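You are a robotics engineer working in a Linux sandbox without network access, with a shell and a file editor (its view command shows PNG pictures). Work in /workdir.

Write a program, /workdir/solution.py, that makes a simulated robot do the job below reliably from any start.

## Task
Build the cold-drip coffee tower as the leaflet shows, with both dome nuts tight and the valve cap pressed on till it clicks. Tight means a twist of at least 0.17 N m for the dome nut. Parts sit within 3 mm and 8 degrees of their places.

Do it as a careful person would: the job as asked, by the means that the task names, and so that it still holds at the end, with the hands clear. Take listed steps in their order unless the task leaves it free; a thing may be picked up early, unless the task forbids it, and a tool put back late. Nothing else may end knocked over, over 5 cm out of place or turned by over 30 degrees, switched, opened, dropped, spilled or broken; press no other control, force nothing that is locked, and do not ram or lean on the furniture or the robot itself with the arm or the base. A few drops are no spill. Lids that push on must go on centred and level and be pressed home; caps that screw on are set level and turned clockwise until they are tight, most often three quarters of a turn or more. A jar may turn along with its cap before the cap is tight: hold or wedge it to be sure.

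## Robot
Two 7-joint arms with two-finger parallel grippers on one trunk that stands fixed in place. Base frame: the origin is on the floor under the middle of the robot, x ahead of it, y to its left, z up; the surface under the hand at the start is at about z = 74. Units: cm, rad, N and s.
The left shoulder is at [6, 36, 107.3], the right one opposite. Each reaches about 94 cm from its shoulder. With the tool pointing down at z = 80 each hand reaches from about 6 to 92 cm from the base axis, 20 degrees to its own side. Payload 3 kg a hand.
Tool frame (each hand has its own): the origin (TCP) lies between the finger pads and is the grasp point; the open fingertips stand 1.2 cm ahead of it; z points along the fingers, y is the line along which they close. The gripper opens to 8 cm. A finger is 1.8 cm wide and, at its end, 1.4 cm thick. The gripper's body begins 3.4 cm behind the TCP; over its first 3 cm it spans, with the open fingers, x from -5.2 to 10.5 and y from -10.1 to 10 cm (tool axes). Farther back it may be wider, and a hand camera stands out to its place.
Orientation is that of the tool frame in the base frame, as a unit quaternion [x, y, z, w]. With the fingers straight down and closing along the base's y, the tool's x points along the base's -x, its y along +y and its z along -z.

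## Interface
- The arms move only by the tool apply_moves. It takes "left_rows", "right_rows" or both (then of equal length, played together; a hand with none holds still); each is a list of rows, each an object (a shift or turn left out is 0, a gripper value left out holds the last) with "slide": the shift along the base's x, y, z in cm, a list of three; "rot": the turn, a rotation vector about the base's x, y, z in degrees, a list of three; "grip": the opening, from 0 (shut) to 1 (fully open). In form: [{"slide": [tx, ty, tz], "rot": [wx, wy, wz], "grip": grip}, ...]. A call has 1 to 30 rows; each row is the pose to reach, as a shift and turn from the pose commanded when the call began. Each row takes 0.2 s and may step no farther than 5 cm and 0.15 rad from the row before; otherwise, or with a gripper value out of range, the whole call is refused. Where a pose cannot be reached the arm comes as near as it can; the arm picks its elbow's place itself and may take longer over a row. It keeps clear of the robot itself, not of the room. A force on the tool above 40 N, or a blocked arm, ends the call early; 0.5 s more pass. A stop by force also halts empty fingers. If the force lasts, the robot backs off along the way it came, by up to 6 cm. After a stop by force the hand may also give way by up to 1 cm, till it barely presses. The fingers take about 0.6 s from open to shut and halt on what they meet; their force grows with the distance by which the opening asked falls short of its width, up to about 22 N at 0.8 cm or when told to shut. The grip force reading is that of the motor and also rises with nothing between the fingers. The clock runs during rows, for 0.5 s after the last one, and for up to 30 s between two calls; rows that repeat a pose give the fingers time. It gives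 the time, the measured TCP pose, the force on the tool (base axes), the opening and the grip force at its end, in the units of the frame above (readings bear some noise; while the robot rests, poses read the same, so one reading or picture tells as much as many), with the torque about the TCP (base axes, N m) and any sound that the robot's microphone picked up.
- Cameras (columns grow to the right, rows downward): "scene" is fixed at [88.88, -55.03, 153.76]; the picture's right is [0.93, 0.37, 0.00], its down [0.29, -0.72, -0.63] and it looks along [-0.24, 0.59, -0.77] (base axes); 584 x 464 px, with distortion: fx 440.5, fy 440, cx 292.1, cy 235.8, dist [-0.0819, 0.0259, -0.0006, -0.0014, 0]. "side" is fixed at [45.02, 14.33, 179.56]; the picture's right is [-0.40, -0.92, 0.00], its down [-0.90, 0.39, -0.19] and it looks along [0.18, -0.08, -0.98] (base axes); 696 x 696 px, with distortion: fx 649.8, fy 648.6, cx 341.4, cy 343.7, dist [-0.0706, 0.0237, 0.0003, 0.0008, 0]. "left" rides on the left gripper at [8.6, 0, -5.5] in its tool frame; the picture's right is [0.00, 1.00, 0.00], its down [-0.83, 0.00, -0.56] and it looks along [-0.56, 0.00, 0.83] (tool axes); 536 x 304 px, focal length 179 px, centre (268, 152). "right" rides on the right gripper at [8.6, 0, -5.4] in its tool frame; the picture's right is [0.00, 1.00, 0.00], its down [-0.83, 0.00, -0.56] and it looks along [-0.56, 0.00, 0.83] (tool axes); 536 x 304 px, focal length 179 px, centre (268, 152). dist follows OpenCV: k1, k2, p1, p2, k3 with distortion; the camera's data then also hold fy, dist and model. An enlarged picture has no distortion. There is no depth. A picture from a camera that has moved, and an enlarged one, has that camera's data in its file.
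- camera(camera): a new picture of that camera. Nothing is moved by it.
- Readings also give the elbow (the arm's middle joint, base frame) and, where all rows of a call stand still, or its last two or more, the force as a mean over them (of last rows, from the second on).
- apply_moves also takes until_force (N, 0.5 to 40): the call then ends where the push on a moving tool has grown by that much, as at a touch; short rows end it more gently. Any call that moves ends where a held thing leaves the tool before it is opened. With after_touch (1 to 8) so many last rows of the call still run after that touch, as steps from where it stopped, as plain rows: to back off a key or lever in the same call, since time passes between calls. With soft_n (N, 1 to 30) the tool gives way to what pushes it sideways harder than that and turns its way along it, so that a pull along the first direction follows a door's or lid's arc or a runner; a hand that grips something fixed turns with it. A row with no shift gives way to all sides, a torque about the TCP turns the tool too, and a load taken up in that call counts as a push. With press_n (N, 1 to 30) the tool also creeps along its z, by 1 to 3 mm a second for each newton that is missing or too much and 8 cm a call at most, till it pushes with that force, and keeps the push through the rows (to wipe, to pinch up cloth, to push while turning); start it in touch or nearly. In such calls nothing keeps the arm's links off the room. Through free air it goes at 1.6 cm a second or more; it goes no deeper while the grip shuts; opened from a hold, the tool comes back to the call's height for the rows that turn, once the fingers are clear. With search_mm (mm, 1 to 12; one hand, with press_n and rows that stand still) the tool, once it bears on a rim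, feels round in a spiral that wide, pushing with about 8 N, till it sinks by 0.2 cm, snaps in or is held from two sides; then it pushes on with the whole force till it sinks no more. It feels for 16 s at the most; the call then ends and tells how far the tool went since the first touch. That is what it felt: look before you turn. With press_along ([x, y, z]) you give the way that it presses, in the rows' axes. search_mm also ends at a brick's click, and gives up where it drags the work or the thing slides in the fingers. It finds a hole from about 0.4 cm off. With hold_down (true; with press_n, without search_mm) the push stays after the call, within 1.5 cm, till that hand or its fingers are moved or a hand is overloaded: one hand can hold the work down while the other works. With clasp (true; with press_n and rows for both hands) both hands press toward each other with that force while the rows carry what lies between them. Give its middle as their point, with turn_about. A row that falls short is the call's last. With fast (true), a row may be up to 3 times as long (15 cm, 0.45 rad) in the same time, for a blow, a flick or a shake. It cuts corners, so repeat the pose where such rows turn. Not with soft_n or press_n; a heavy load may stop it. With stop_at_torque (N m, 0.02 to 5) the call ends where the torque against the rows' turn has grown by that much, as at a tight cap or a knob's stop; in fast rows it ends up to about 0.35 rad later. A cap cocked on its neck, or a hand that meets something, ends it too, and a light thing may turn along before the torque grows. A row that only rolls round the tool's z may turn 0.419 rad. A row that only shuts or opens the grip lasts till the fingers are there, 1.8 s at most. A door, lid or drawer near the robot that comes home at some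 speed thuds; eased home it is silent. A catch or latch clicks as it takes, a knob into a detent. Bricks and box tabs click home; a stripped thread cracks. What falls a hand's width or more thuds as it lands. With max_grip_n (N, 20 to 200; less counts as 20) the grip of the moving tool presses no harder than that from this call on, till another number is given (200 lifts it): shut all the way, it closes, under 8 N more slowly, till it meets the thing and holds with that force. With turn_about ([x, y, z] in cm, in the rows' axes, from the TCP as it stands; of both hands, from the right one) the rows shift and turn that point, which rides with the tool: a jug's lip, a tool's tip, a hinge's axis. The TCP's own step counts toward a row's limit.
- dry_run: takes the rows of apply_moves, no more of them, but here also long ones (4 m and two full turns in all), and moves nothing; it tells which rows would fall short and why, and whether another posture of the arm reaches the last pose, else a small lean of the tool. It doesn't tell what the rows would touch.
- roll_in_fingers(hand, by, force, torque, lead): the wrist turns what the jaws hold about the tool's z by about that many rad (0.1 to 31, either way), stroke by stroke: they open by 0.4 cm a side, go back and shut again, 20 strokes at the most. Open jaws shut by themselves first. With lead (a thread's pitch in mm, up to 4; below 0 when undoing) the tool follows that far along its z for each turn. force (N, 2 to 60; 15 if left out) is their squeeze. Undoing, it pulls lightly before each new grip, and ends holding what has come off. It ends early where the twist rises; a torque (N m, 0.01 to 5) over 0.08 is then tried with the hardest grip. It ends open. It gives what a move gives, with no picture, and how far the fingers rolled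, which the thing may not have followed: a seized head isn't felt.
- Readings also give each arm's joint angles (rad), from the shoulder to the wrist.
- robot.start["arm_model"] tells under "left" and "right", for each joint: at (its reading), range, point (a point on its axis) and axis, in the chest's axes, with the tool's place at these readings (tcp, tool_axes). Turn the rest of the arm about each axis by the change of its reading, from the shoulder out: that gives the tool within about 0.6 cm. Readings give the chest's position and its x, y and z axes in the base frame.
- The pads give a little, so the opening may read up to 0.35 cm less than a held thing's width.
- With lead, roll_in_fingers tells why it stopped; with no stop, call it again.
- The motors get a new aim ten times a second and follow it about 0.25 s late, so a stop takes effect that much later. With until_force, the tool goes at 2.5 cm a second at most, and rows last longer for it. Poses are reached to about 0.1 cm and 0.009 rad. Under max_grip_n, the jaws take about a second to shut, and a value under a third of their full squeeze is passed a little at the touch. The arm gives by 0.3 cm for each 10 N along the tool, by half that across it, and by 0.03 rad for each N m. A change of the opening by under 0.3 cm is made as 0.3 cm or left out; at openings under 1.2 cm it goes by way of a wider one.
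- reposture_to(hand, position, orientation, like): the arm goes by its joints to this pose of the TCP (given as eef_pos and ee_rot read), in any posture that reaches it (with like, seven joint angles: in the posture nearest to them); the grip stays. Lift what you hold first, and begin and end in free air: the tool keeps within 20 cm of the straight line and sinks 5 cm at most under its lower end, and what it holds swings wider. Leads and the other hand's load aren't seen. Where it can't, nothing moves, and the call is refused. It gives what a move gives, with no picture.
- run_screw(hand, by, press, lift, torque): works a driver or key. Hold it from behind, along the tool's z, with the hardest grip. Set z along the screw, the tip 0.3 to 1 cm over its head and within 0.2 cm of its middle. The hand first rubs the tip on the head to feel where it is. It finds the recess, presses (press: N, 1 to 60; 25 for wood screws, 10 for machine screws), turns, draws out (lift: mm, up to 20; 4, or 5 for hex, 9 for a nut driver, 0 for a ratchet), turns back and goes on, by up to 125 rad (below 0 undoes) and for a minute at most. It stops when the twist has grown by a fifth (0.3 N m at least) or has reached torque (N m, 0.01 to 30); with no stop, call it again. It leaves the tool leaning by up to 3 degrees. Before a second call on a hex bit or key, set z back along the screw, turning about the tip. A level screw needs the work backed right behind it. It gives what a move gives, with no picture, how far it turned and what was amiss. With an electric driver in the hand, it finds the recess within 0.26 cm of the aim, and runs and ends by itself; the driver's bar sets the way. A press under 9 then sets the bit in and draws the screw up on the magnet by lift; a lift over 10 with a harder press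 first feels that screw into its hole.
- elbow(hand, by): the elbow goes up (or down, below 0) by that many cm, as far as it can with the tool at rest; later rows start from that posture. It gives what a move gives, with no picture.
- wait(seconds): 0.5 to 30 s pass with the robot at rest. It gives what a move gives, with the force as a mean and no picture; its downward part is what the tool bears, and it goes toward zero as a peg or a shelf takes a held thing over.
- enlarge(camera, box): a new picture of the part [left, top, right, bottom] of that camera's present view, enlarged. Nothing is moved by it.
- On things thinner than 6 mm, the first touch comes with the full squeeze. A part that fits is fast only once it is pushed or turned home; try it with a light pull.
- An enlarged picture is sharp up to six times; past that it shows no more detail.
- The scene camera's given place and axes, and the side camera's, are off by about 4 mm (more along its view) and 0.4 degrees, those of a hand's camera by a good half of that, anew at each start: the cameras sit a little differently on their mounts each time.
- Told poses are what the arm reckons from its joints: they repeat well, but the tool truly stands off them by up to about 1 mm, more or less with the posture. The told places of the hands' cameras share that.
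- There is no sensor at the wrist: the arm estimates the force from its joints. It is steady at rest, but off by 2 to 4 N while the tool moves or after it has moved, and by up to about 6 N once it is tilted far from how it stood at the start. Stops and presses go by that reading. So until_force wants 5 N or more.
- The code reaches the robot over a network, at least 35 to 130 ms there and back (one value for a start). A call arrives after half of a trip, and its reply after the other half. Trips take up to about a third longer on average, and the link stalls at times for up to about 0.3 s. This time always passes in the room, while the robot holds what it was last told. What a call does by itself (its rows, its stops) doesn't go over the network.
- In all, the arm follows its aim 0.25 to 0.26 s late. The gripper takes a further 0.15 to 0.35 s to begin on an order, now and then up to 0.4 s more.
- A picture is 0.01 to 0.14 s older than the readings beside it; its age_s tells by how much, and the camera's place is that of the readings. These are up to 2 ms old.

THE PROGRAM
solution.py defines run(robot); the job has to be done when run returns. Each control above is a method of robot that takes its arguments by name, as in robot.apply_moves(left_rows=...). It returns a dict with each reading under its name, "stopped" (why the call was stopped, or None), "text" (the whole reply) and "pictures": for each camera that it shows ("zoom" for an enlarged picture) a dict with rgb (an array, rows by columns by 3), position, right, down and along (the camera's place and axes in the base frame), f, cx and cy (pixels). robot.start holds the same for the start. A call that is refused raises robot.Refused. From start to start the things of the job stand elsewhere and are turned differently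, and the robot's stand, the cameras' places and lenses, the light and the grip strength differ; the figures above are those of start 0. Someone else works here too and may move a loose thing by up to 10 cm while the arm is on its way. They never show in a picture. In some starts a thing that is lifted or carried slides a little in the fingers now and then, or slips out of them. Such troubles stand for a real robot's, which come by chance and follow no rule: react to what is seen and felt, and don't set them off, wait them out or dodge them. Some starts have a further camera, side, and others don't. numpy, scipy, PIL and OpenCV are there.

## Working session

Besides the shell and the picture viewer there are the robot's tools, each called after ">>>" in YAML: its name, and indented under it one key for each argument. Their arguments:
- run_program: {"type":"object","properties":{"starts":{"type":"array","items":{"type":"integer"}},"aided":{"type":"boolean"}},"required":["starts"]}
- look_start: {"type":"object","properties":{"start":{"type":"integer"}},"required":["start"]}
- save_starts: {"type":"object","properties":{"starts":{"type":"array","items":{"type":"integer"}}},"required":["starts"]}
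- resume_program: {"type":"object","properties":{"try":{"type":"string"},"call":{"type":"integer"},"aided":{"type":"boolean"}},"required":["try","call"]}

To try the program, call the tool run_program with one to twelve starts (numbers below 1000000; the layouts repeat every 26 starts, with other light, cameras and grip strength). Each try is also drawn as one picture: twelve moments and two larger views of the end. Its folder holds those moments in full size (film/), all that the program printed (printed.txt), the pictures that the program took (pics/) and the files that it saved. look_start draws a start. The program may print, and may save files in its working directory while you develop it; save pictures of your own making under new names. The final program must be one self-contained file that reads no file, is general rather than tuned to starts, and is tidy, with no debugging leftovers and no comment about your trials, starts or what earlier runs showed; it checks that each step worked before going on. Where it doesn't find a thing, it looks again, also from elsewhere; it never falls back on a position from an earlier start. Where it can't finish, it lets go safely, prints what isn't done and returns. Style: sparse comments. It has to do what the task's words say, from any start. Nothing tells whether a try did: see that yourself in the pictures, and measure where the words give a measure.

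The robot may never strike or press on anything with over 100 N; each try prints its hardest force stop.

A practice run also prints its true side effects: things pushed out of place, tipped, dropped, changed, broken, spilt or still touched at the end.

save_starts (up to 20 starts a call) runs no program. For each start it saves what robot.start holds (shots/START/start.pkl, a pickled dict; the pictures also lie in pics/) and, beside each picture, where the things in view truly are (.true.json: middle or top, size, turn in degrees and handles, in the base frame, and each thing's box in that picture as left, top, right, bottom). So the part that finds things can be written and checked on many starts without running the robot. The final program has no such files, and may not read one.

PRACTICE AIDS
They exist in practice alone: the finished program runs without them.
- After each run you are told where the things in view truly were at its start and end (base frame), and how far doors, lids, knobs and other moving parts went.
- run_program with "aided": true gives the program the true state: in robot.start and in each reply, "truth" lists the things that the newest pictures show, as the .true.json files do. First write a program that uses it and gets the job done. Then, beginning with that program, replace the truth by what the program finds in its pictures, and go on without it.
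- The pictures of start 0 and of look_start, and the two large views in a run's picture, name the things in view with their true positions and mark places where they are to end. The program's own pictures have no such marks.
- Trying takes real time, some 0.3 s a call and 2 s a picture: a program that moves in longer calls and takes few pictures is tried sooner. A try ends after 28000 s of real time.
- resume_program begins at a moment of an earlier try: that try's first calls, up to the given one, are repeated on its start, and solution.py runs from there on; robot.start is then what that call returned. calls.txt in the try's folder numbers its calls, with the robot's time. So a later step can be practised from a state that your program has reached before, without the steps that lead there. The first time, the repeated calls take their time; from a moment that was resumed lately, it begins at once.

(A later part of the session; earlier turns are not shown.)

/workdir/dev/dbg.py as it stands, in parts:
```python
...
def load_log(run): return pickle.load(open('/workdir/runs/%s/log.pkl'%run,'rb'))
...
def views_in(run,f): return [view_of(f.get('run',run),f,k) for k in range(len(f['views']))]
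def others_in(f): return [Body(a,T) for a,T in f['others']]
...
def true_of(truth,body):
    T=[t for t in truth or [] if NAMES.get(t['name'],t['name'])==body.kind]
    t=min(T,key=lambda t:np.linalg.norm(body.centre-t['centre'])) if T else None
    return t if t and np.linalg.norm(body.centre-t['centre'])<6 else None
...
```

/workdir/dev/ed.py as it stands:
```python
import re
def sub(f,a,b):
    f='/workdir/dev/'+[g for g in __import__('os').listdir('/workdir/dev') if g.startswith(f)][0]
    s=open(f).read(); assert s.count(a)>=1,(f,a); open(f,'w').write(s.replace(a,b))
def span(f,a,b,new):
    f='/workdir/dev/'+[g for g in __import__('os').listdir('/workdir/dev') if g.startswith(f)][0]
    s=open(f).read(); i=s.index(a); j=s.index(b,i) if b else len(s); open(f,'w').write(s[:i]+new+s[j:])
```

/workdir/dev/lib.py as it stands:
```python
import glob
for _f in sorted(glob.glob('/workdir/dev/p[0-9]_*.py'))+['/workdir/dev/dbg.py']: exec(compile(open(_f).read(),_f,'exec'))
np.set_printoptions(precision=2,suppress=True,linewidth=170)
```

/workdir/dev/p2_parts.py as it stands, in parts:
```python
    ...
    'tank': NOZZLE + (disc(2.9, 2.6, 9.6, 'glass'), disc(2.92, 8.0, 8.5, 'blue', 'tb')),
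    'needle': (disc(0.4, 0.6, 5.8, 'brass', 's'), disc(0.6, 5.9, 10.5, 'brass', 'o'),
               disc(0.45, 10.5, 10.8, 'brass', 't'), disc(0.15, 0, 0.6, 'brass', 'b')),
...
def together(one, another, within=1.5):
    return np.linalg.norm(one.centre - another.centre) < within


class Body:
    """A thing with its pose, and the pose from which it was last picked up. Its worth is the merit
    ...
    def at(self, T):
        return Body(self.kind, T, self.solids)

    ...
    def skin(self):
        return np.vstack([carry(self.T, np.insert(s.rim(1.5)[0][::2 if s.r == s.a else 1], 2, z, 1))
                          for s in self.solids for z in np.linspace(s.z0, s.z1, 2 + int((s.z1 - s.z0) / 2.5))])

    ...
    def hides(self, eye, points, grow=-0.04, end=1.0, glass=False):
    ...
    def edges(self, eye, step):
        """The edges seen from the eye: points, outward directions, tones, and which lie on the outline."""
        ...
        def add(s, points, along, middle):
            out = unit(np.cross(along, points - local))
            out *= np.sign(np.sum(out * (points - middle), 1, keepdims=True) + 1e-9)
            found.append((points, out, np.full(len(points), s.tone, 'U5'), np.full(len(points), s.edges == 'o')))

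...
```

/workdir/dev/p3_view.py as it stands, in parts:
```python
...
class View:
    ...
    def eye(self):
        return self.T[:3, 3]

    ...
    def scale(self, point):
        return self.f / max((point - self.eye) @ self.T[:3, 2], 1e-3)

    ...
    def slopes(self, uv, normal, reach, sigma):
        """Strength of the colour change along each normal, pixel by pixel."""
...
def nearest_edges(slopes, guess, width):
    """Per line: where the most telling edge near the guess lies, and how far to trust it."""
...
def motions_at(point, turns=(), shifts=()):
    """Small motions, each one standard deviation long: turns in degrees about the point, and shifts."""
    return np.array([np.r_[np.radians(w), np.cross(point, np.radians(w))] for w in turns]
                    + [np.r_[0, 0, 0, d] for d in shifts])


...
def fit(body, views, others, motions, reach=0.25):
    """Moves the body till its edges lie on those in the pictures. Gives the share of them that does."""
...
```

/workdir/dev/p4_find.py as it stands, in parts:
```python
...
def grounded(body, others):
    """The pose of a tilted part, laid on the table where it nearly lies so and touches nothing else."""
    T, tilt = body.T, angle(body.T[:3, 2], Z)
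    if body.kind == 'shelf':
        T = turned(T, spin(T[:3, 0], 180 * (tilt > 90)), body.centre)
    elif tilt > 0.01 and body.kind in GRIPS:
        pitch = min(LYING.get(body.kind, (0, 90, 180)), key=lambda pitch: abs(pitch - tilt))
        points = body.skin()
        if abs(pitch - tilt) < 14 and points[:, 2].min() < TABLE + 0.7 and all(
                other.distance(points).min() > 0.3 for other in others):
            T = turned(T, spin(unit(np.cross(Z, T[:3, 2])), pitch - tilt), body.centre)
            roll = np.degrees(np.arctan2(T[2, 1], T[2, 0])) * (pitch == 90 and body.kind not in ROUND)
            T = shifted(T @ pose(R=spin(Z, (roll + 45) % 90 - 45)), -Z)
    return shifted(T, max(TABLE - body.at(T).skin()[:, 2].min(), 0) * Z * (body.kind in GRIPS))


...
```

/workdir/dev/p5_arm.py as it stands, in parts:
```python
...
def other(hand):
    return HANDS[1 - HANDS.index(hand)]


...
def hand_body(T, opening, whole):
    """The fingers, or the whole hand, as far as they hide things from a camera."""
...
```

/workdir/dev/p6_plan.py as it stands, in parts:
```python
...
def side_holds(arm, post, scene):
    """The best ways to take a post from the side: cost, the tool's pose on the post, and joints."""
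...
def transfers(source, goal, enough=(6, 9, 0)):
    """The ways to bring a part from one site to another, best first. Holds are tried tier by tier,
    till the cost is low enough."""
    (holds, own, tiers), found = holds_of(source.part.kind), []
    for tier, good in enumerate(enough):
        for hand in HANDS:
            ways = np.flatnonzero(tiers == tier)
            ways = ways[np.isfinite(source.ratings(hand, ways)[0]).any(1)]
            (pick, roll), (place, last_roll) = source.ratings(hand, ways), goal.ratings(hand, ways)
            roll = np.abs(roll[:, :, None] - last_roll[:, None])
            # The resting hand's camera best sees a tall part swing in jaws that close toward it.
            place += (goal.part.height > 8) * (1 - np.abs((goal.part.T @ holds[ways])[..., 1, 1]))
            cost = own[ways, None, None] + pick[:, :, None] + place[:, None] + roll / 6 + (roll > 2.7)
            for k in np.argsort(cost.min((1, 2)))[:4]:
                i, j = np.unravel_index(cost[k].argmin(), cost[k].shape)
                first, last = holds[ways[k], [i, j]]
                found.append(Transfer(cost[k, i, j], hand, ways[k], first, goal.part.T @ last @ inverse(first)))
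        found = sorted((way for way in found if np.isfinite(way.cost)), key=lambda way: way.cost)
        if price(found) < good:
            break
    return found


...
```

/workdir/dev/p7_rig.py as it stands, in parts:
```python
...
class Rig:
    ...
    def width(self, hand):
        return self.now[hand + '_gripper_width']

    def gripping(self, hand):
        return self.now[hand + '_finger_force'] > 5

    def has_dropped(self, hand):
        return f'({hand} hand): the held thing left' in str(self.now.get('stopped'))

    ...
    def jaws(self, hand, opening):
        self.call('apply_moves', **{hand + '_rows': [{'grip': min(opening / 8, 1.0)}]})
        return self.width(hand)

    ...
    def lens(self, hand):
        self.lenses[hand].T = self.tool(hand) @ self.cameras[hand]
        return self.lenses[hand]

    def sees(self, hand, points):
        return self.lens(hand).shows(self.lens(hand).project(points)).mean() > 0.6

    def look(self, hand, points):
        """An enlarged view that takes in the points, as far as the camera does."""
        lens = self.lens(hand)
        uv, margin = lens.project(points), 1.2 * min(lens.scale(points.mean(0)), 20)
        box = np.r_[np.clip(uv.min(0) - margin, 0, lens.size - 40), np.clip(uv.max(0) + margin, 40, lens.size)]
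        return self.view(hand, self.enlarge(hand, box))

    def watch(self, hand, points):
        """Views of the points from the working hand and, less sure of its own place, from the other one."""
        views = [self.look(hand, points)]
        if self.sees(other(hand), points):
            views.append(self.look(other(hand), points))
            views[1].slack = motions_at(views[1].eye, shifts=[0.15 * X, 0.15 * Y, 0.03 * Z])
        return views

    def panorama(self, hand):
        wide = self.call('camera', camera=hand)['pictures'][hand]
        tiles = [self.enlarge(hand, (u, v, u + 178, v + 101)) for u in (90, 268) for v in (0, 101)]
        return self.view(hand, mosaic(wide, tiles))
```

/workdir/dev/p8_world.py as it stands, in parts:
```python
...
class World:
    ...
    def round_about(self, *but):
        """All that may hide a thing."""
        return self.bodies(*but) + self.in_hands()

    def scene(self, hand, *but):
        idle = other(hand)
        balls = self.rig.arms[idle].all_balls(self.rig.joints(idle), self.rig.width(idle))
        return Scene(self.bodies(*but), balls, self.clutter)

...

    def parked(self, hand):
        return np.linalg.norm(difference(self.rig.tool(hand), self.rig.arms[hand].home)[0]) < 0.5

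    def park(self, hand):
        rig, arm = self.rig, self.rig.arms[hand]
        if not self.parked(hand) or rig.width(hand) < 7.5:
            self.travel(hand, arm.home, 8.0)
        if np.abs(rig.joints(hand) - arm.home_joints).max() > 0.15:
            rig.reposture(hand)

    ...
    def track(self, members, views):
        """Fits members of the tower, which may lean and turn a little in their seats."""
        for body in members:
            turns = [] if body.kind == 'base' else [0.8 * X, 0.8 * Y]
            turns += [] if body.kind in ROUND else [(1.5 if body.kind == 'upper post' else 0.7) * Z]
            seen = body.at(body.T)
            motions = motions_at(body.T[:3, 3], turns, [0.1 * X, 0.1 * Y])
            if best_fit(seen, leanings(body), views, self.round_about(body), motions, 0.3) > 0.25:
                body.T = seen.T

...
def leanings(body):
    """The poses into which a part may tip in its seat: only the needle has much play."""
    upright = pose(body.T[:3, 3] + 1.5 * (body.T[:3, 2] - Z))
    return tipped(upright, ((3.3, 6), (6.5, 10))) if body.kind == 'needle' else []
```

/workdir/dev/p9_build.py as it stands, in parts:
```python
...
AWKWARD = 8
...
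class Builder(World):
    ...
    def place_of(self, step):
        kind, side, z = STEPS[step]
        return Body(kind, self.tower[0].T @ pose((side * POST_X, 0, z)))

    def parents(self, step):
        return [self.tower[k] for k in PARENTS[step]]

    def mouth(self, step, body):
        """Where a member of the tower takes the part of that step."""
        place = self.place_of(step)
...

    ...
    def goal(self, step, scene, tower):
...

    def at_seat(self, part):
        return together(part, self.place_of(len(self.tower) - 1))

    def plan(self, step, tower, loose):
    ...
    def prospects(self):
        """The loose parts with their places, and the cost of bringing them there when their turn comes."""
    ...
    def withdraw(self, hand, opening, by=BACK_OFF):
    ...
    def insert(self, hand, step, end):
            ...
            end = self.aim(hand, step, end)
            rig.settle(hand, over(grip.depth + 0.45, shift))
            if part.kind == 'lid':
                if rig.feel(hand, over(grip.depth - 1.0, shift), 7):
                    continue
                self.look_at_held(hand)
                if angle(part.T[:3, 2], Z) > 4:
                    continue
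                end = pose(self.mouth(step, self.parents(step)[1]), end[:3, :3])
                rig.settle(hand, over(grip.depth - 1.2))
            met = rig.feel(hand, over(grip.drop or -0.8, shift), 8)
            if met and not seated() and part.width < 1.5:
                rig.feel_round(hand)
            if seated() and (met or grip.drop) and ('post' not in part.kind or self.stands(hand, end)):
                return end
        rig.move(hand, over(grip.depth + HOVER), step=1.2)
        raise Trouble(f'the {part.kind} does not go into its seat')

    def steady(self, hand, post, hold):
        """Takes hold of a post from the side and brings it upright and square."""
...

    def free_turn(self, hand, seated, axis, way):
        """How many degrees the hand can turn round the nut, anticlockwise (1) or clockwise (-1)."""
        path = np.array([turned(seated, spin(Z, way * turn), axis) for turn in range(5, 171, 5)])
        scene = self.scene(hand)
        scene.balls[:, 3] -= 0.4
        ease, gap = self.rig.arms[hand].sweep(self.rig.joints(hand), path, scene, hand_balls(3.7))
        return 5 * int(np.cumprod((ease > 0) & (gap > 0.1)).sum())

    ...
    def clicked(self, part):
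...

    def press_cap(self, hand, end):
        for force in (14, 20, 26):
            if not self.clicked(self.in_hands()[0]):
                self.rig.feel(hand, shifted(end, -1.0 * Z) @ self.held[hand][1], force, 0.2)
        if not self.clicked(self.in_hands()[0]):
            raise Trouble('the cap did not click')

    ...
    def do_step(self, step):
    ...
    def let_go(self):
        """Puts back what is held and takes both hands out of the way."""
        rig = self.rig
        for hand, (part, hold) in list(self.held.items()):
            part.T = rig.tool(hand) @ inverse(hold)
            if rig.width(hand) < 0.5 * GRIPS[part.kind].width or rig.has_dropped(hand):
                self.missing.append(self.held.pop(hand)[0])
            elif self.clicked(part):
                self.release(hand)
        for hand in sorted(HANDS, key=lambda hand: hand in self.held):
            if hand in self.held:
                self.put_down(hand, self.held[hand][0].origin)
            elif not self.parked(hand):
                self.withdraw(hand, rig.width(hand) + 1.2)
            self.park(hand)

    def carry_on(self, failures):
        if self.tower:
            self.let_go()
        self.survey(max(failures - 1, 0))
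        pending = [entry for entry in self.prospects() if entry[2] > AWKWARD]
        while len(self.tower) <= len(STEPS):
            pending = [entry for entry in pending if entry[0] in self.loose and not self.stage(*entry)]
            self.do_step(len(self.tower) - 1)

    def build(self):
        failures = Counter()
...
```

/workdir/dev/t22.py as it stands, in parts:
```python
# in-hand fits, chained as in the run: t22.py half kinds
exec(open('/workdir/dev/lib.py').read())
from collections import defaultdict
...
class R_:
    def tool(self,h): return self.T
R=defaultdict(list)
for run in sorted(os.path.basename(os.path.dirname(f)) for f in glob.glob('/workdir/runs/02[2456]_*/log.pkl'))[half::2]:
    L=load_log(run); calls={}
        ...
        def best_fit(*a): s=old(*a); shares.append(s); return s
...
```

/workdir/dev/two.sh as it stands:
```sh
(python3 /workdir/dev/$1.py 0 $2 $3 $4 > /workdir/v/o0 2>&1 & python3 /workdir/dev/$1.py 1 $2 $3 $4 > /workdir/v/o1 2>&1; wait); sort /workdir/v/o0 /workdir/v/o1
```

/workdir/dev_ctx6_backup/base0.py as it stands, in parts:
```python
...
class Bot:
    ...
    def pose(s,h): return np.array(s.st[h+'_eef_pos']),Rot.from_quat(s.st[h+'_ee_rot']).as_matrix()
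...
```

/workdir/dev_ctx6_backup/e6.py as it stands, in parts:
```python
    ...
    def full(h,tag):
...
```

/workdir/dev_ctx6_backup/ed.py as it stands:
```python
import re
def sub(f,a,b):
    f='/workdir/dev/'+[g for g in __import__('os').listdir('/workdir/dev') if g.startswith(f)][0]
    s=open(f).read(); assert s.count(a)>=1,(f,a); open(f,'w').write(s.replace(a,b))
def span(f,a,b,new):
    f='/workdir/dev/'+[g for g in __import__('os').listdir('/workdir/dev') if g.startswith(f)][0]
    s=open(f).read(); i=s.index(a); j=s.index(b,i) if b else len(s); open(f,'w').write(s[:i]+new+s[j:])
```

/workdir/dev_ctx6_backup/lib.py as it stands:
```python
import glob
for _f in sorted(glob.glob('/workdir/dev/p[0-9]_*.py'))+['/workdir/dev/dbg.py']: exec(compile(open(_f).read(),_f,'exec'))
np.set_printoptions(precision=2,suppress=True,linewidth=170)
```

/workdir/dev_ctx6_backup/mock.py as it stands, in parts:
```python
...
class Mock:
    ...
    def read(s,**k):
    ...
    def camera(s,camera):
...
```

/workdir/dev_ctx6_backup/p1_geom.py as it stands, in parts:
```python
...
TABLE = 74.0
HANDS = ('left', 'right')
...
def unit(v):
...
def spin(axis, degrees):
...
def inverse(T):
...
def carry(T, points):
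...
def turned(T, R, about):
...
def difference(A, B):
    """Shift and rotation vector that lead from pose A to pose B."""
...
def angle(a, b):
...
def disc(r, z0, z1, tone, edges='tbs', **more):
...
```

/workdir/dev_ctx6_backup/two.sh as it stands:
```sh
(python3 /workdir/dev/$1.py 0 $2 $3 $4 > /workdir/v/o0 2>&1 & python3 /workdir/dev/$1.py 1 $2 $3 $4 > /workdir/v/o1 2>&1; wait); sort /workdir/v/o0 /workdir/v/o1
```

View /workdir/v/a.png

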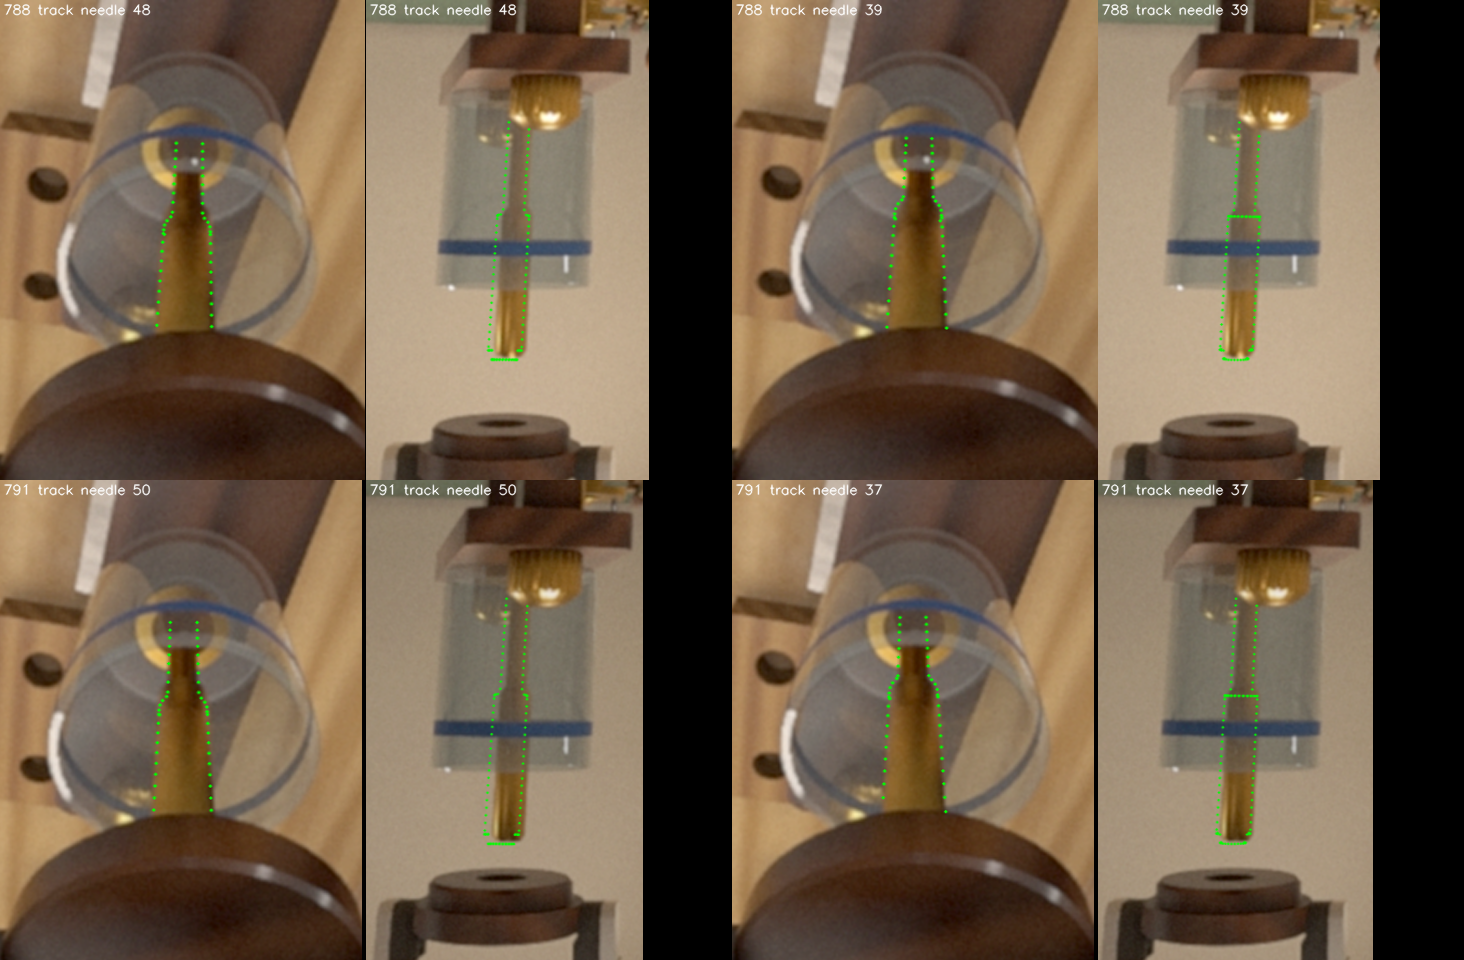

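```bash
cd /workdir && export OMP_NUM_THREADS=1 OPENBLAS_NUM_THREADS=1 && cat > /tmp/a.py <<'E'
exec(open('/workdir/dev/lib.py').read())
from collections import defaultdict
D=defaultdict(list); tl=[]
for run in sorted(os.path.basename(os.path.dirname(f)) for f in glob.glob('/workdir/runs/02[2456]_*/log.pkl')):
    L=load_log(run); seen=set()
    for f in L['fits']:
        if f['kind']!='needle' or (f['no'],f['by']) in seen: continue
        seen.add((f['no'],f['by']))
        b=Body('needle',f['after']); t=true_of(f['truth'],b)
        if not t: continue
        if f['by'] in('track','inspect'): tl.append((run[4:],f['no'],f['by'][0],int(angle(b.T[:3,2],Z)),t['tilt']))
        if t['tilt']>1 or angle(b.T[:3,2],Z)>1.5 or f['by']=='refit' or f['share']<.4: continue
        for v in views_in(run,f):
            sc=v.scale(b.centre); P,uv,n,tone,o=v.edges(b,others_in(f),.2)
            if not len(P): continue
            z=carry(inverse(b.T),P)[:,2]; w,tr=nearest_edges(v.slopes(uv,n,10,1.4 if sc>25 else .9),np.zeros(len(P)),np.full(len(P),.15*sc))
            s=np.array([v.scale(p) for p in P]); side=np.sign(n@np.array([1,0]))
            for a,c in ((.7,2),(2,4),(4,5.7),(6.2,8),(8,10.3)):
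                m=(z>a)&(z<c)&(tr>.15)
                if (m&(side>0)).sum()>3 and (m&(side<0)).sum()>3: D[a,c].append((np.median((w/s)[m&(side>0)])+np.median((w/s)[m&(side<0)]))/2)
for k,v in sorted(D.items()): print(k,len(v),np.quantile(v,(.25,.5,.75)).round(3).tolist())
print(len(tl),[x for x in tl if x[3]>1 or x[4]>1])
E
python3 /tmp/a.py | cut -c1-1500
```

```text
(0.7, 2) 58 [-0.088, -0.062, -0.048]
(2, 4) 119 [-0.062, -0.039, -0.018]
(4, 5.7) 99 [-0.06, -0.031, -0.015]
(6.2, 8) 110 [-0.06, -0.035, -0.02]
(8, 10.3) 81 [-0.041, -0.023, -0.014]
83 [('start26', 836, 't', 3, 3), ('start26', 839, 't', 3, 3), ('start32', 797, 't', 4, 5), ('start32', 800, 't', 4, 5), ('start34', 1088, 't', 6, 7), ('start34', 1091, 't', 6, 7), ('start38', 977, 't', 6, 6), ('start38', 980, 't', 6, 6), ('start43', 805, 't', 5, 6), ('start43', 808, 't', 5, 6), ('start43', 842, 't', 2, 0), ('start43', 845, 't', 2, 0), ('start45', 864, 't', 5, 6), ('start45', 867, 't', 5, 6), ('start63', 1177, 'i', 7, 6), ('start63', 1279, 't', 6, 6), ('start63', 1282, 't', 6, 6), ('start71', 1521, 'i', 7, 6), ('start71', 1613, 't', 7, 6), ('start71', 1616, 't', 6, 6), ('start56', 925, 'i', 6, 7), ('start56', 1019, 't', 6, 7), ('start56', 1022, 't', 6, 7), ('start59', 931, 'i', 1, 2), ('start59', 954, 't', 1, 2), ('start59', 957, 't', 2, 2), ('start59', 996, 't', 2, 0), ('start59', 999, 't', 2, 0), ('start61', 788, 't', 6, 0), ('start61', 791, 't', 6, 0), ('start61', 798, 't', 6, 0), ('start61', 805, 't', 6, 0), ('start61', 812, 't', 6, 0), ('start61', 819, 't', 6, 0), ('start61', 826, 't', 7, 0), ('start61', 912, 't', 5, 0), ('start61', 915, 't', 5, 0), ('start61', 948, 't', 4, 0), ('start61', 951, 't', 3, 0), ('start70', 875, 'i', 5, 6), ('start70', 899, 't', 5, 6), ('start70', 902, 't', 5, 6)]
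```

```bash
cd /workdir && export OMP_NUM_THREADS=1 OPENBLAS_NUM_THREADS=1 && python3 - <<'E'
exec(open('/workdir/dev/ed.py').read())
sub('p2',"(disc(0.4, 0.6, 5.8, 'brass', 's'), disc(0.6, 5.9, 10.5, 'brass', 'o'),","(disc(0.36, 0.6, 5.8, 'brass', 's'), disc(0.57, 5.9, 10.5, 'brass', 'o'),")
E
cat > dev/t23.py <<'E'
exec(open('/workdir/dev/lib.py').read())
half=int(sys.argv[1]); out=[]
for run in sorted(os.path.basename(os.path.dirname(f)) for f in glob.glob('/workdir/runs/02[2456]_*/log.pkl'))[half::2]:
    L=load_log(run); seen=set()
    for f in L['fits']:
        if f['kind']!='needle' or f['by']!='track' or f['no'] in seen: continue
        seen.add(f['no']); b=Body('needle',f['after']); t=true_of(f['truth'],b)
        if not t: continue
        b.T=leanings(b)[0]; V=views_in(run,f); m=motions_at(b.T[:3,3],[.8*X,.8*Y],[.1*X,.1*Y])
        s0=fit(b.at(b.T),V,others_in(f),m,.3); s=best_fit(b,leanings(b),V,others_in(f),m,.3)
        d=[unit((v.eye-b.centre)*(1,1,0)) for v in V]
        out.append('%s %d lid%d cross %.1f up %.2f best %.2f tilt %d/%d err %s'%(run[4:],f['no'],any(k=='lid' and abs(T[2,3]-106.5)<.4 for k,T in f['others']),abs(np.cross(d[0],d[-1])[2]),s0,s,round(angle(b.T[:3,2],Z)),t['tilt'],(b.centre-t['centre'])[:2])) if abs(angle(b.T[:3,2],Z)-t['tilt'])>1.5 or t['tilt']>2 or '61' in run else 0
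print('\n'.join(out))
E
sh dev/two.sh t23 | cut -c1-120;  sh dev/two.sh t22 needle | cut -c1-160 | grep -v start67
```

```text
start26 836 lid0 cross 0.9 up 0.58 best 0.65 tilt 3/3 err [-0.06  0.09]
start26 839 lid0 cross 0.9 up 0.58 best 0.58 tilt 1/3 err [-0.1   0.09]
start32 797 lid0 cross 1.0 up 0.25 best 0.61 tilt 5/5 err [-0.02  0.13]
start32 800 lid0 cross 1.0 up 0.20 best 0.59 tilt 6/5 err [-0.07  0.12]
start34 1088 lid0 cross 0.9 up 0.22 best 0.64 tilt 6/7 err [0.16 0.05]
start34 1091 lid0 cross 0.9 up 0.29 best 0.65 tilt 6/7 err [0.17 0.02]
start38 977 lid0 cross 0.6 up 0.21 best 0.56 tilt 6/6 err [ 0.05 -0.01]
start38 980 lid0 cross 0.6 up 0.20 best 0.56 tilt 6/6 err [0.07 0.03]
start43 805 lid0 cross 1.0 up 0.25 best 0.59 tilt 7/6 err [0.06 0.05]
start43 808 lid0 cross 1.0 up 0.27 best 0.54 tilt 6/6 err [0.08 0.05]
start45 864 lid0 cross 0.9 up 0.20 best 0.57 tilt 6/6 err [0.03 0.03]
start45 867 lid0 cross 0.9 up 0.18 best 0.57 tilt 6/6 err [ 0.06 -0.  ]
start56 1019 lid0 cross 0.3 up 0.16 best 0.60 tilt 7/7 err [ 0.04 -0.21]
start56 1022 lid0 cross 0.3 up 0.15 best 0.56 tilt 8/7 err [-0.02 -0.46]
start59 999 lid1 cross 0.4 up 0.50 best 0.56 tilt 6/0 err [-0.05  0.18]
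start61 788 lid0 cross 0.1 up 0.52 best 0.52 tilt 0/0 err [-0.01 -0.11]
start61 791 lid0 cross 0.2 up 0.50 best 0.56 tilt 7/0 err [-0.1   0.19]
start61 798 lid0 cross 0.2 up 0.50 best 0.57 tilt 6/0 err [-0.08  0.08]
start61 805 lid0 cross 0.2 up 0.48 best 0.59 tilt 6/0 err [-0.08  0.04]
start61 812 lid0 cross 0.1 up 0.48 best 0.62 tilt 6/0 err [-0.1   0.01]
start61 819 lid0 cross 0.1 up 0.45 best 0.59 tilt 7/0 err [-0.1   0.01]
start61 826 lid0 cross 0.1 up 0.45 best 0.60 tilt 7/0 err [-0.06 -0.02]
start61 912 lid0 cross 0.7 up 0.61 best 0.61 tilt 1/0 err [-0.09 -0.16]
start61 915 lid0 cross 0.7 up 0.58 best 0.58 tilt 1/0 err [-0.11 -0.18]
start61 948 lid1 cross 0.4 up 0.44 best 0.59 tilt 4/0 err [ 0.05 -0.23]
start61 951 lid1 cross 0.4 up 0.47 best 0.54 tilt 6/0 err [-0.   -0.96]
start63 1279 lid0 cross 0.9 up 0.42 best 0.71 tilt 6/6 err [0.1  0.15]
start63 1282 lid0 cross 0.9 up 0.43 best 0.65 tilt 6/6 err [0.06 0.16]
start70 899 lid0 cross 0.8 up 0.20 best 0.63 tilt 6/6 err [0.14 0.09]
start70 902 lid0 cross 0.8 up 0.18 best 0.62 tilt 6/6 err [0.15 0.06]
start71 1613 lid0 cross 1.0 up 0.38 best 0.62 tilt 7/6 err [0.13 0.05]
start71 1616 lid0 cross 1.0 up 0.39 best 0.59 tilt 6/6 err [0.11 0.08]
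BAD 024_start71 947 needle [-0.33  0.16 -2.07] tilt 1 1 [0.3  0.37]
BAD 024_start71 951 needle [ 1.44  1.29 -1.48] tilt 56 60 [0.34]
needle 29 xy med/90 0.13 0.18 z 0.05 0.14 tilt 0.4 0.8 share min/10/med 0.47 0.55 0.63 wide 0
needle 35 xy med/90 0.11 1.07 z 0.07 1.87 tilt 0.5 9.7 share min/10/med 0.33 0.39 0.58 wide 3
```

```bash
cd /workdir && for f in runs/02[245]_*/printed.txt; do awk '/STEP/{k=$4" "$5} /feel 8 met True/ && k ~ /nut/ {gsub(/[][]/," "); printf "%s ", $10}' $f; done; echo; for f in runs/02[245]_*/printed.txt; do awk '/STEP/{k=$4" "$5} /feel 8 met True/ && k ~ /cap/ {gsub(/[][]/," "); printf "%s ", $10}' $f; done; echo; cat runs/025_*/printed.txt | grep -E "snap" | cut -c1-60 | head -12; cat runs/025_*/printed.txt | grep -E "feel (14|20|26)" | cut -c1-90 | head
```

```text
1.51 1.53 1.5 1.41 1.53 1.52 1.44 1.77 1.41 1.47 1.45 1.5 1.47 1.45 1.42 1.43 1.41 1.46 1.51 1.46 1.52 1.35 2.01 1.5 1.56 1.48 1.46 1.49 1.45 1.49 1.45 1.46 1.39 1.51 1.5 1.54 1.37 1.47 1.45 1.41 1.48 
0.87 0.99 0.89 0.9 0.96 0.96 1.01 0.77 0.95 0.79 0.83 0.94 0.85 0.89 0.86 0.91 
[825 1264s]    apply_moves ['heard: snap', "stopped in row 6
[1066 1611s]    apply_moves ['heard: snap', "stopped in row 
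[1037 1466s]    apply_moves ['heard: snap', "stopped in row 
[1005 1538s]    apply_moves ['heard: snap', "stopped in row 
[956 1484s]    apply_moves ['heard: snap', "stopped in row 8
[813 1276s]    apply_moves ['heard: snap', "stopped in row 8
[1063 1625s]    apply_moves ['heard: snap', 'hardest press o
[953 1404s]    apply_moves ['heard: snap', "stopped in row 8
[825 1264s]     feel 14 met True left [-0.07  0.    1.04] F [0.2, -0.2, 1.5]
[1005 1538s]     feel 14 met True left [ 0.03 -0.08  1.01] F [1.8, -1.9, 4.2]
```

```bash
cd /workdir && grep -n -E "feel 8 met True left \[.* (1\.77|2\.01) *\]" runs/02[245]_*/printed.txt | cut -c1-130; for f in runs/02[245]_*/printed.txt; do grep -B4 -A7 -E "feel 8 met True left \[.* (1\.77|2\.01) *\]" $f | grep -v track_base | sed -E 's/ +/ /g' | cut -c1-170; done | head -50
```

```text
runs/022_start34/printed.txt:480:[898 1194s]     feel 8 met True left [-0.05  0.03  1.77] F [1.6, -0.8, -1.1]
runs/024_start71/printed.txt:494:[1369 1922s]     feel 8 met True left [0.06 0.02 2.01] F [0.3, 0.5, 1.7]
[895 1190s] apply_moves ['stops so far: 1, the hardest at 40 N']
[896 1191s] apply_moves ['stops so far: 1, the hardest at 40 N']
[897 1192s] apply_moves ['stops so far: 1, the hardest at 40 N']
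[898 1194s] apply_moves ['stops so far: 1, the hardest at 40 N', "stopped in row 5 (right hand): the force on the tool changed by as much as was asked; the commanded pose
[898 1194s] feel 8 met True left [-0.05 0.03 1.77] F [1.6, -0.8, -1.1]
[898 1194s] free turn -1 75
[898 1194s] free turn 1 70
[899 1196s] apply_moves ['stops so far: 1, the hardest at 40 N']
[899 1196s] stroke False 66 of 66 z 102.82 w 2.37 F [0.9, -0.8, 1.1] Tz 0.04 helper F [-2.8, -1.5, 4.9] Tz -0.24
[900 1197s] apply_moves ['stops so far: 1, the hardest at 40 N']
[901 1202s] apply_moves ['stops so far: 1, the hardest at 40 N']
[902 1203s] apply_moves ['stops so far: 1, the hardest at 40 N']
[1363 1914s] held nut shares [([25], 25, 2), ([25], 54, 134)] slid(tool) [ 0. 0. -0.53] swung [ 0. 17.01 -0. ] w 2.44 v1 
[1363 1914s] track upper post v1 share 0.60 moved [-0.03 -0.01 -0. ] turn [ 0.19 -0.22 0.03] ERR [ 0.04 -0.1 -0.08] tilt 0.3/0 yaw -0.2
[1365 1918s] held nut shares [([46], 46, 2)] slid(tool) [ 0.02 -0. 0.08] swung [-0. 0.02 0. ] w 2.44 v1 
[1365 1918s] track upper post v1 share 0.57 moved [-0.01 -0.02 -0. ] turn [ 0.1 -0.34 0.13] ERR [ 0.03 -0.12 -0.08] tilt 0.6/0 yaw -0.0
[1369 1922s] feel 8 met True left [0.06 0.02 2.01] F [0.3, 0.5, 1.7]
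[1370 1932s] apply_moves ['the right tool went since the first touch: [0.23, -0.01, -0.63]', 'stopped in row 2 (right hand): it sank and bears again, or is held from two 
[1370 1932s] round moved [ 0.24 0.01 -0.66] F [0.5, 0.8, 1.8]
[1370 1932s] free turn -1 135
[1370 1932s] free turn 1 15
[1371 1937s] stroke False 127 of 127 z 102.33 w 2.42 F [-3.9, -2.5, 2.8] Tz -0.06 helper F [3.6, 3.0, -2.1] Tz -0.44
[1375 1951s] stroke True 142 of 142 z 102.15 w 2.39 F [-1.2, -2.1, -0.4] Tz 0.03 helper F [1.2, 3.8, -1.4] Tz -0.42
[1379 1964s] stroke False 142 of 142 z 102.22 w 2.42 F [0.6, 1.2, 2.7] Tz 0.11 helper F [-0.6, -0.7, -3.1] Tz -0.29
```

```bash
cd /workdir && cat dev/p1_geom.py | sed -n 1,149p | grep -v '^$' | head -120
```

```text
"""Builds the cold-drip coffee tower with two arms. Units: cm, degrees, N."""
from collections import Counter
from contextlib import suppress
from copy import copy
from dataclasses import dataclass, replace
from functools import cache
from itertools import accumulate, product
import cv2
import numpy as np
from scipy.spatial.distance import cdist
from scipy.spatial.transform import Rotation
TABLE = 74.0
HANDS = ('left', 'right')
X, Y, Z = np.eye(3)
DOWN = np.diag([-1.0, 1.0, -1.0])
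CAMERA_AT, CAMERA_AXIS = np.array([8.6, 0, -5.5]), np.array([-0.562, 0, 0.827])
class Trouble(Exception):
    """A step did not work out."""
# ---------------------------------------------------------------- geometry
def unit(v):
    return v / (np.linalg.norm(v, axis=-1, keepdims=True) + 1e-12)
def spin(axis, degrees):
    return Rotation.from_rotvec(np.multiply.outer(np.radians(degrees), axis)).as_matrix()
def pose(p=(0, 0, 0), R=np.eye(3)):
    T = np.zeros(np.broadcast_shapes(np.shape(p)[:-1], np.shape(R)[:-2]) + (4, 4))
    T[..., :3, :3], T[..., :3, 3], T[..., 3, 3] = R, p, 1
    return T
def inverse(T):
    R = np.swapaxes(T[..., :3, :3], -1, -2)
    return pose(-(R @ T[..., :3, 3:])[..., 0], R)
def carry(T, points):
    return np.asarray(points, float) @ np.swapaxes(T[..., :3, :3], -1, -2) + (
        T[..., None, :3, 3] if np.ndim(points) > 1 else T[..., :3, 3])
def shifted(T, by):
    return pose(T[..., :3, 3] + by, T[..., :3, :3])
def lifted(T, z):
    return shifted(T, max(z - T[2, 3], 0) * Z)
def turned(T, R, about):
    return pose(R @ (T[:3, 3] - about) + about, R @ T[:3, :3])
def rotvec(R):
    return Rotation.from_matrix(R.reshape(-1, 3, 3)).as_rotvec().reshape(R.shape[:-1])
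def difference(A, B):
    """Shift and rotation vector that lead from pose A to pose B."""
    return B[..., :3, 3] - A[..., :3, 3], rotvec(B[..., :3, :3] @ np.swapaxes(A[..., :3, :3], -1, -2))
def between(A, B, share):
    d, w = difference(A, B)
    return pose(A[:3, 3] + np.outer(share, d), Rotation.from_rotvec(np.outer(share, w)).as_matrix() @ A[:3, :3])
def angle(a, b):
    return np.degrees(np.arccos(np.clip(np.sum(unit(a) * unit(b), -1), -1, 1)))
def yaw_of(T):
    return np.degrees(np.arctan2(T[1, 0], T[0, 0]))
@dataclass(frozen=True)
class Solid:
    """Upright prism with half sides a, b and corner radius r. Its edges say what a picture
    shows of it: t(op), b(ottom), s(ides), or only its o(utline)."""
    a: float
    b: float
    r: float
    z0: float
    z1: float
    tone: str
    edges: str = 'tbs'
    x: float = 0.0
    y: float = 0.0
    holes: tuple = ()
    @property
    def clear(self):
        return self.tone == 'glass' or self.tone in RINGS
    def rim(self, step):
        """Points round the prism, with their outward normals."""
        a, b, points, normals = self.a - self.r, self.b - self.r, [], []
        corners = np.array([[a, b], [-a, b], [-a, -b], [a, -b], [a, b]])
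        for k in range(4):
            n = int(np.ceil(self.r * np.pi / 2 / min(step, 0.3 * self.r + 1e-6)))
            m = int(np.ceil(np.abs(corners[k + 1] - corners[k]).sum() / step))
            share = np.r_[np.zeros(n), (np.arange(m) + 0.5) / max(m, 1)]
            phi = np.pi / 2 * (k + np.r_[(np.arange(n) + 0.5) / max(n, 1), np.ones(m)])
            normals.append(np.c_[np.cos(phi), np.sin(phi)])
            points.append(corners[k] + np.outer(share, corners[k + 1] - corners[k]) + self.r * normals[-1])
        return np.vstack(points) + (self.x, self.y), np.vstack(normals)
    def distance(self, points):
        d = np.abs(points[..., :2] - (self.x, self.y)) - (self.a - self.r, self.b - self.r)
        side = np.hypot(*np.moveaxis(np.maximum(d, 0), -1, 0)) + np.minimum(d.max(-1), 0) - self.r
        end = np.maximum(self.z0 - points[..., 2], points[..., 2] - self.z1)
        return np.hypot(np.maximum(side, 0), np.maximum(end, 0)) + np.minimum(np.maximum(side, end), 0)
    def span(self, eye, rays, grow):
        """Where the rays from the eye enter and leave the prism."""
        sides = 20 if self.r else 4
        phi = np.arange(sides) * 2 * np.pi / sides
        normals = np.vstack([np.c_[np.cos(phi), np.sin(phi), 0 * phi], Z, -Z])
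        reach = np.abs(normals[:-2, :2]) @ (self.a - self.r, self.b - self.r) + 0.988 * self.r
        room = np.r_[reach, self.z1, -self.z0] + grow - normals @ (eye - (self.x, self.y, 0))
        rate = rays @ normals.T
        t = room / np.where(np.abs(rate) < 1e-9, 1e-9, rate)
        return np.where(rate <= -1e-9, t, 0).max(1), np.where(rate > -1e-9, t, np.inf).min(1)
    def blocks(self, eye, rays, grow, end=1.0):
        enter, leave = self.span(eye, rays, grow)
        leave = np.minimum(leave, end)
        hit = enter < leave
        for hole in self.holes:
            first, last = hole.span(eye, rays, 0.05)
            hit &= (first > enter) | (last < leave)
        return hit
def block(a, b, z0, z1, tone, edges='tbs', r=0.0, **more):
    return Solid(a, b, r, z0, z1, tone, edges, **more)
def disc(r, z0, z1, tone, edges='tbs', **more):
    return Solid(r, r, r, z0, z1, tone, edges, **more)
```

```bash
cd /workdir && export OMP_NUM_THREADS=1 OPENBLAS_NUM_THREADS=1 && python3 - <<'E'
exec(open('/workdir/dev/ed.py').read())
# small parts snap upright
sub('p4',"""        if abs(pitch - tilt) < 14 and points[:, 2].min() < TABLE + 0.7 and all(""","""        if abs(pitch - tilt) < (14 if body.radius > 2 else 35) and points[:, 2].min() < TABLE + 0.7 and all(""")
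# perpendicular views
sub('p6',"""            # The resting hand's camera best sees a tall part swing in jaws that close toward it.
            place += (goal.part.height > 8) * (1 - np.abs((goal.part.T @ holds[ways])[..., 1, 1]))
""","""            if goal.part.height > 8 or goal.part.kind in ('lid', 'cap'):
                # With the jaws closing toward the resting hand, the two cameras look from different sides.
                place += 1.5 * (1 - np.abs((goal.part.T @ holds[ways])[..., 1, 1]))
""")
# second view
span('p8',"    def parked(self, hand):","    def park(self","")
sub('p8',"self.parked(","rig.parked(")
sub('p9',"self.parked(","rig.parked(")
sub('p7',"""    def has_dropped(self, hand):""","""    def parked(self, hand):
        return np.linalg.norm(difference(self.tool(hand), self.arms[hand].home)[0]) < 0.5

    def has_dropped(self, hand):""")
span('p7',"    def watch(self, hand, points):","    def panorama",'''    def uncover(self, hand, points):
        """Opens or closes the fingers of a resting hand where they hide the points from its camera."""
        def hidden(opening):
            return hand_body(self.tool(hand), opening, False).hides(self.lens(hand).eye, points, 0.15).mean()

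        best = min((8.0, 1.3), key=hidden)
        if self.parked(hand) and not self.gripping(hand) and hidden(best) < hidden(self.width(hand)) - 0.15:
            self.jaws(hand, best)

    def watch(self, hand, points):
        """Views of the points from the working hand and, less sure of its own place, from the other one."""
        views, idle = [self.look(hand, points)], other(hand)
        if self.sees(idle, points):
            self.uncover(idle, points)
            views.append(self.look(idle, points))
            views[1].slack = motions_at(views[1].eye, shifts=[0.15 * X, 0.15 * Y, 0.03 * Z])
        return views

''')
# needle under the lid
sub('p8',"""            if best_fit(seen, leanings(body), views, self.round_about(body), motions, 0.3) > 0.25:
""","""            guesses = leanings(body) if body is self.tower[-1] else []
            if best_fit(seen, guesses, views, self.round_about(body), motions, 0.3) > 0.25:
""")
sub('p9',"""                end = pose(self.mouth(step, self.parents(step)[1]), end[:3, :3])
""","""                needle, tank = self.parents(step)
                end, needle.T = pose(self.mouth(step, tank), end[:3, :3]), leanings(needle)[0]
""")
# caught nut
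sub('p9',"""    def press_cap(self, hand, end):""","""    def has_caught(self, part):
        \"\"\"Whether a part would take others along if it were lifted off its seat again.\"\"\"
        return self.clicked(part) or part.kind == 'nut' and self.at_seat(part, 0.95)

    def press_cap(self, hand, end):""")
sub('p9',"""    def at_seat(self, part):
        return together(part, self.place_of(len(self.tower) - 1))
""","""    def at_seat(self, part, within=1.5):
        return together(part, self.place_of(len(self.tower) - 1), within)
""")
sub('p9',"            elif self.clicked(part):\n","            elif self.has_caught(part):\n")
# lean
sub('p9',"""    def free_turn(self""","""    def lean_of(self, frame):
        \"\"\"The motion by which the tower's frame is seen to have tipped to one side, if it has.\"\"\"
        base, wood = self.tower[0].T, [body for body in frame if body.kind in ('shelf', 'upper post')]
        views = self.rig.watch('left', np.vstack([body.skin() for body in wood]))
        motions = motions_at(base[:3, 3], [0.6 * base[:3, 0], 0.5 * Z], [0.1 * X, 0.1 * Y])

        def share(lean):
            others = {body: body.at(lean @ body.T) for body in frame}
            return np.mean([fit(others[body], views, set(others.values()) - {others[body]}, motions, 0.3) for body in wood])

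        leans = [turned(np.eye(4), spin(base[:3, 0], 6 * side), carry(base, (0, -side, 2.8))) for side in (1, -1)]
        return max(leans, key=share) if max(map(share, leans)) > max(share(np.eye(4)) + 0.1, 0.3) else None

    def keep_upright(self):
        \"\"\"The posts have enough play for the tower to stay leaning once it is nudged. Sets it straight if so.\"\"\"
        frame, posts = self.tower[3:], [body for body in self.tower if body.kind == 'upper post']
        lean = self.lean_of(frame) if posts else None
        if lean is not None:
            upright = [body.T for body in frame]
            try:
                for body in frame:
                    body.T = lean @ body.T
                _, hand, post, hold = min(((cost, hand, post, hold) for hand, post in product(HANDS, posts) for cost, hold, _
                                           in side_holds(self.rig.arms[hand], post, self.scene(hand))), key=lambda way: way[0])
                self.steady(hand, post, hold)
            finally:
                for body, T in zip(frame, upright):
                    body.T = T
            self.withdraw(hand, 3.6)
            self.park(hand)

    def free_turn(self""")
sub('p9',"""        pending = [entry for entry in self.prospects() if entry[2] > AWKWARD]
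""","""        self.keep_upright()
        pending = [entry for entry in self.prospects() if entry[2] > AWKWARD]
""")
sub('p9',"""            self.do_step(len(self.tower) - 1)
""","""            self.do_step(len(self.tower) - 1)
            self.keep_upright()
""")
E
cat dev/mk.py; cat dev/x_slip.py | head -60; cat dev/t8.py | head -70
```

```text
"""mk.py [final] | [stop=N] [try=NNN_startS step=K]"""
import sys,glob,pickle,base64,zlib,numpy as np
a=dict((x.split('=')+[''])[:2] for x in sys.argv[1:])
src=''.join(open(f).read() for f in sorted(glob.glob('/workdir/dev/p[0-9]_*.py')))
if 'final' not in a:
    st=''
    if 'try' in a:
        S=[s for s in pickle.load(open('/workdir/runs/%s/log.pkl'%a['try'],'rb'))['states'] if len(s['tower'])-1==int(a['step'])][int(a.get('n',0))]
        S=dict(S)
        for n in ('tower','loose','fixtures'): S[n]=[(k,T.tolist()) for k,T in S[n]]
        S['mounts']={h:m.tolist() for h,m in S['mounts'].items()}; c=np.uint8(np.minimum(S['clutter'],12)*20); S['clutter']=(c.tobytes(),c.shape)
        st=base64.b64encode(zlib.compress(pickle.dumps(S))).decode(); print('resume call',S['call'])
    src+='\n_INJECT=%s'%a.get('inject',0)+'\n_STOP_AT=%s\n_STATE=%r\n_MAX_TROUBLES=%s\n'%(a.get('stop',99),st,a.get('troubles',3))+open('/workdir/dev/hooks.py').read()
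    if 'x' in a: src+=open('/workdir/dev/x_%s.py'%a['x']).read()
open('/workdir/solution.py','w').write(src); compile(src,'solution.py','exec')

_SLIPS = {}
@_wrap(World, 'travel')
def _(old, self, hand, goal, opening=None):
    step = len(self.tower) - 1; rig = self.rig
    if 'dice' not in _SLIPS and hand in self.held:
        _SLIPS['dice'] = np.random.default_rng(int(self.tower[0].T[0, 3] * 1e5))
        p = np.array([1, 1, 3, 3, 1.5, 2, 2, 1, 3, 3, 1.5, 1, 1, 2, 3, 1, 1.]); _SLIPS['at'] = set(_SLIPS['dice'].choice(17, 6, False, p / p.sum()).tolist()); _log('SLIPS', sorted(_SLIPS['at']))
    if hand in self.held and step in _SLIPS['at'] and _sys._getframe(2).f_code.co_name != 'put_down':
        _SLIPS['at'].remove(step); part = self.held[hand][0]
        balls = np.vstack([hand_balls(rig.width(hand)), np.insert(part.at(inverse(self.held[hand][1])).skin(), 3, 0, 1)])
        route = rig.arms[hand].route(rig.joints(hand), rig.tool(hand), goal, self.scene(hand), balls)
        path = densely(rig.tool(hand), route, 4.5, eased=True)[:int(_SLIPS['dice'].integers(5, 9))]
        rows = [{'slide': s.tolist(), 'rot': np.degrees(t).tolist(), **({'grip': min((GRIPS[part.kind].width + 1) / 8, 1)} if k >= len(path) - 3 else {})} for k, (s, t) in enumerate(zip(*difference(rig.tool(hand), path)))]
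        rig.call('apply_moves', **{hand + '_rows': rows}); _log('DROP', part.kind, part.origin[:3, 3], self.in_hands()[0].centre)
        rig.move(hand, backed(rig.tool(hand), 2)); rig.jaws(hand, 0)
        raise Trouble('injected slip')
    return old(self, hand, goal, opening)
exec(open('/workdir/dev/mock.py').read())
for s in [int(a) for a in sys.argv[1:] if a.isdigit()]:
    ROUTES.clear(); D=load_data(s); K=world_of(s); cf='/workdir/v/clutter%d.npy'%s
    if not os.path.exists(cf): np.save(cf,clutter_map(views_of(s)[0],K))
    C=np.load(cf); M=Mock(D); B=M.b=Builder(M); t=time.time()
    def find(views,B=B,K=K):
        B.tower=[K[0]]; B.loose=[b for b in K if b.kind in GRIPS]; B.fixtures=[b for b in K[1:] if b.kind not in GRIPS]; B.missing=[]
    B.find=find; B.recheck=lambda v:0; _cm=clutter_map; clutter_map=lambda *a:C
    try: B.build()
    except Stop as e: M.notes.append(str(e))
    except Exception: M.notes.append(traceback.format_exc()[-400:])
    clutter_map=_cm
    print(s,'tower',len(B.tower)-1,'sim %.0f real %.0f'%(M.clock,time.time()-t),' | '.join(n for n in M.notes if n!='R')[-900:],flush=True)
```

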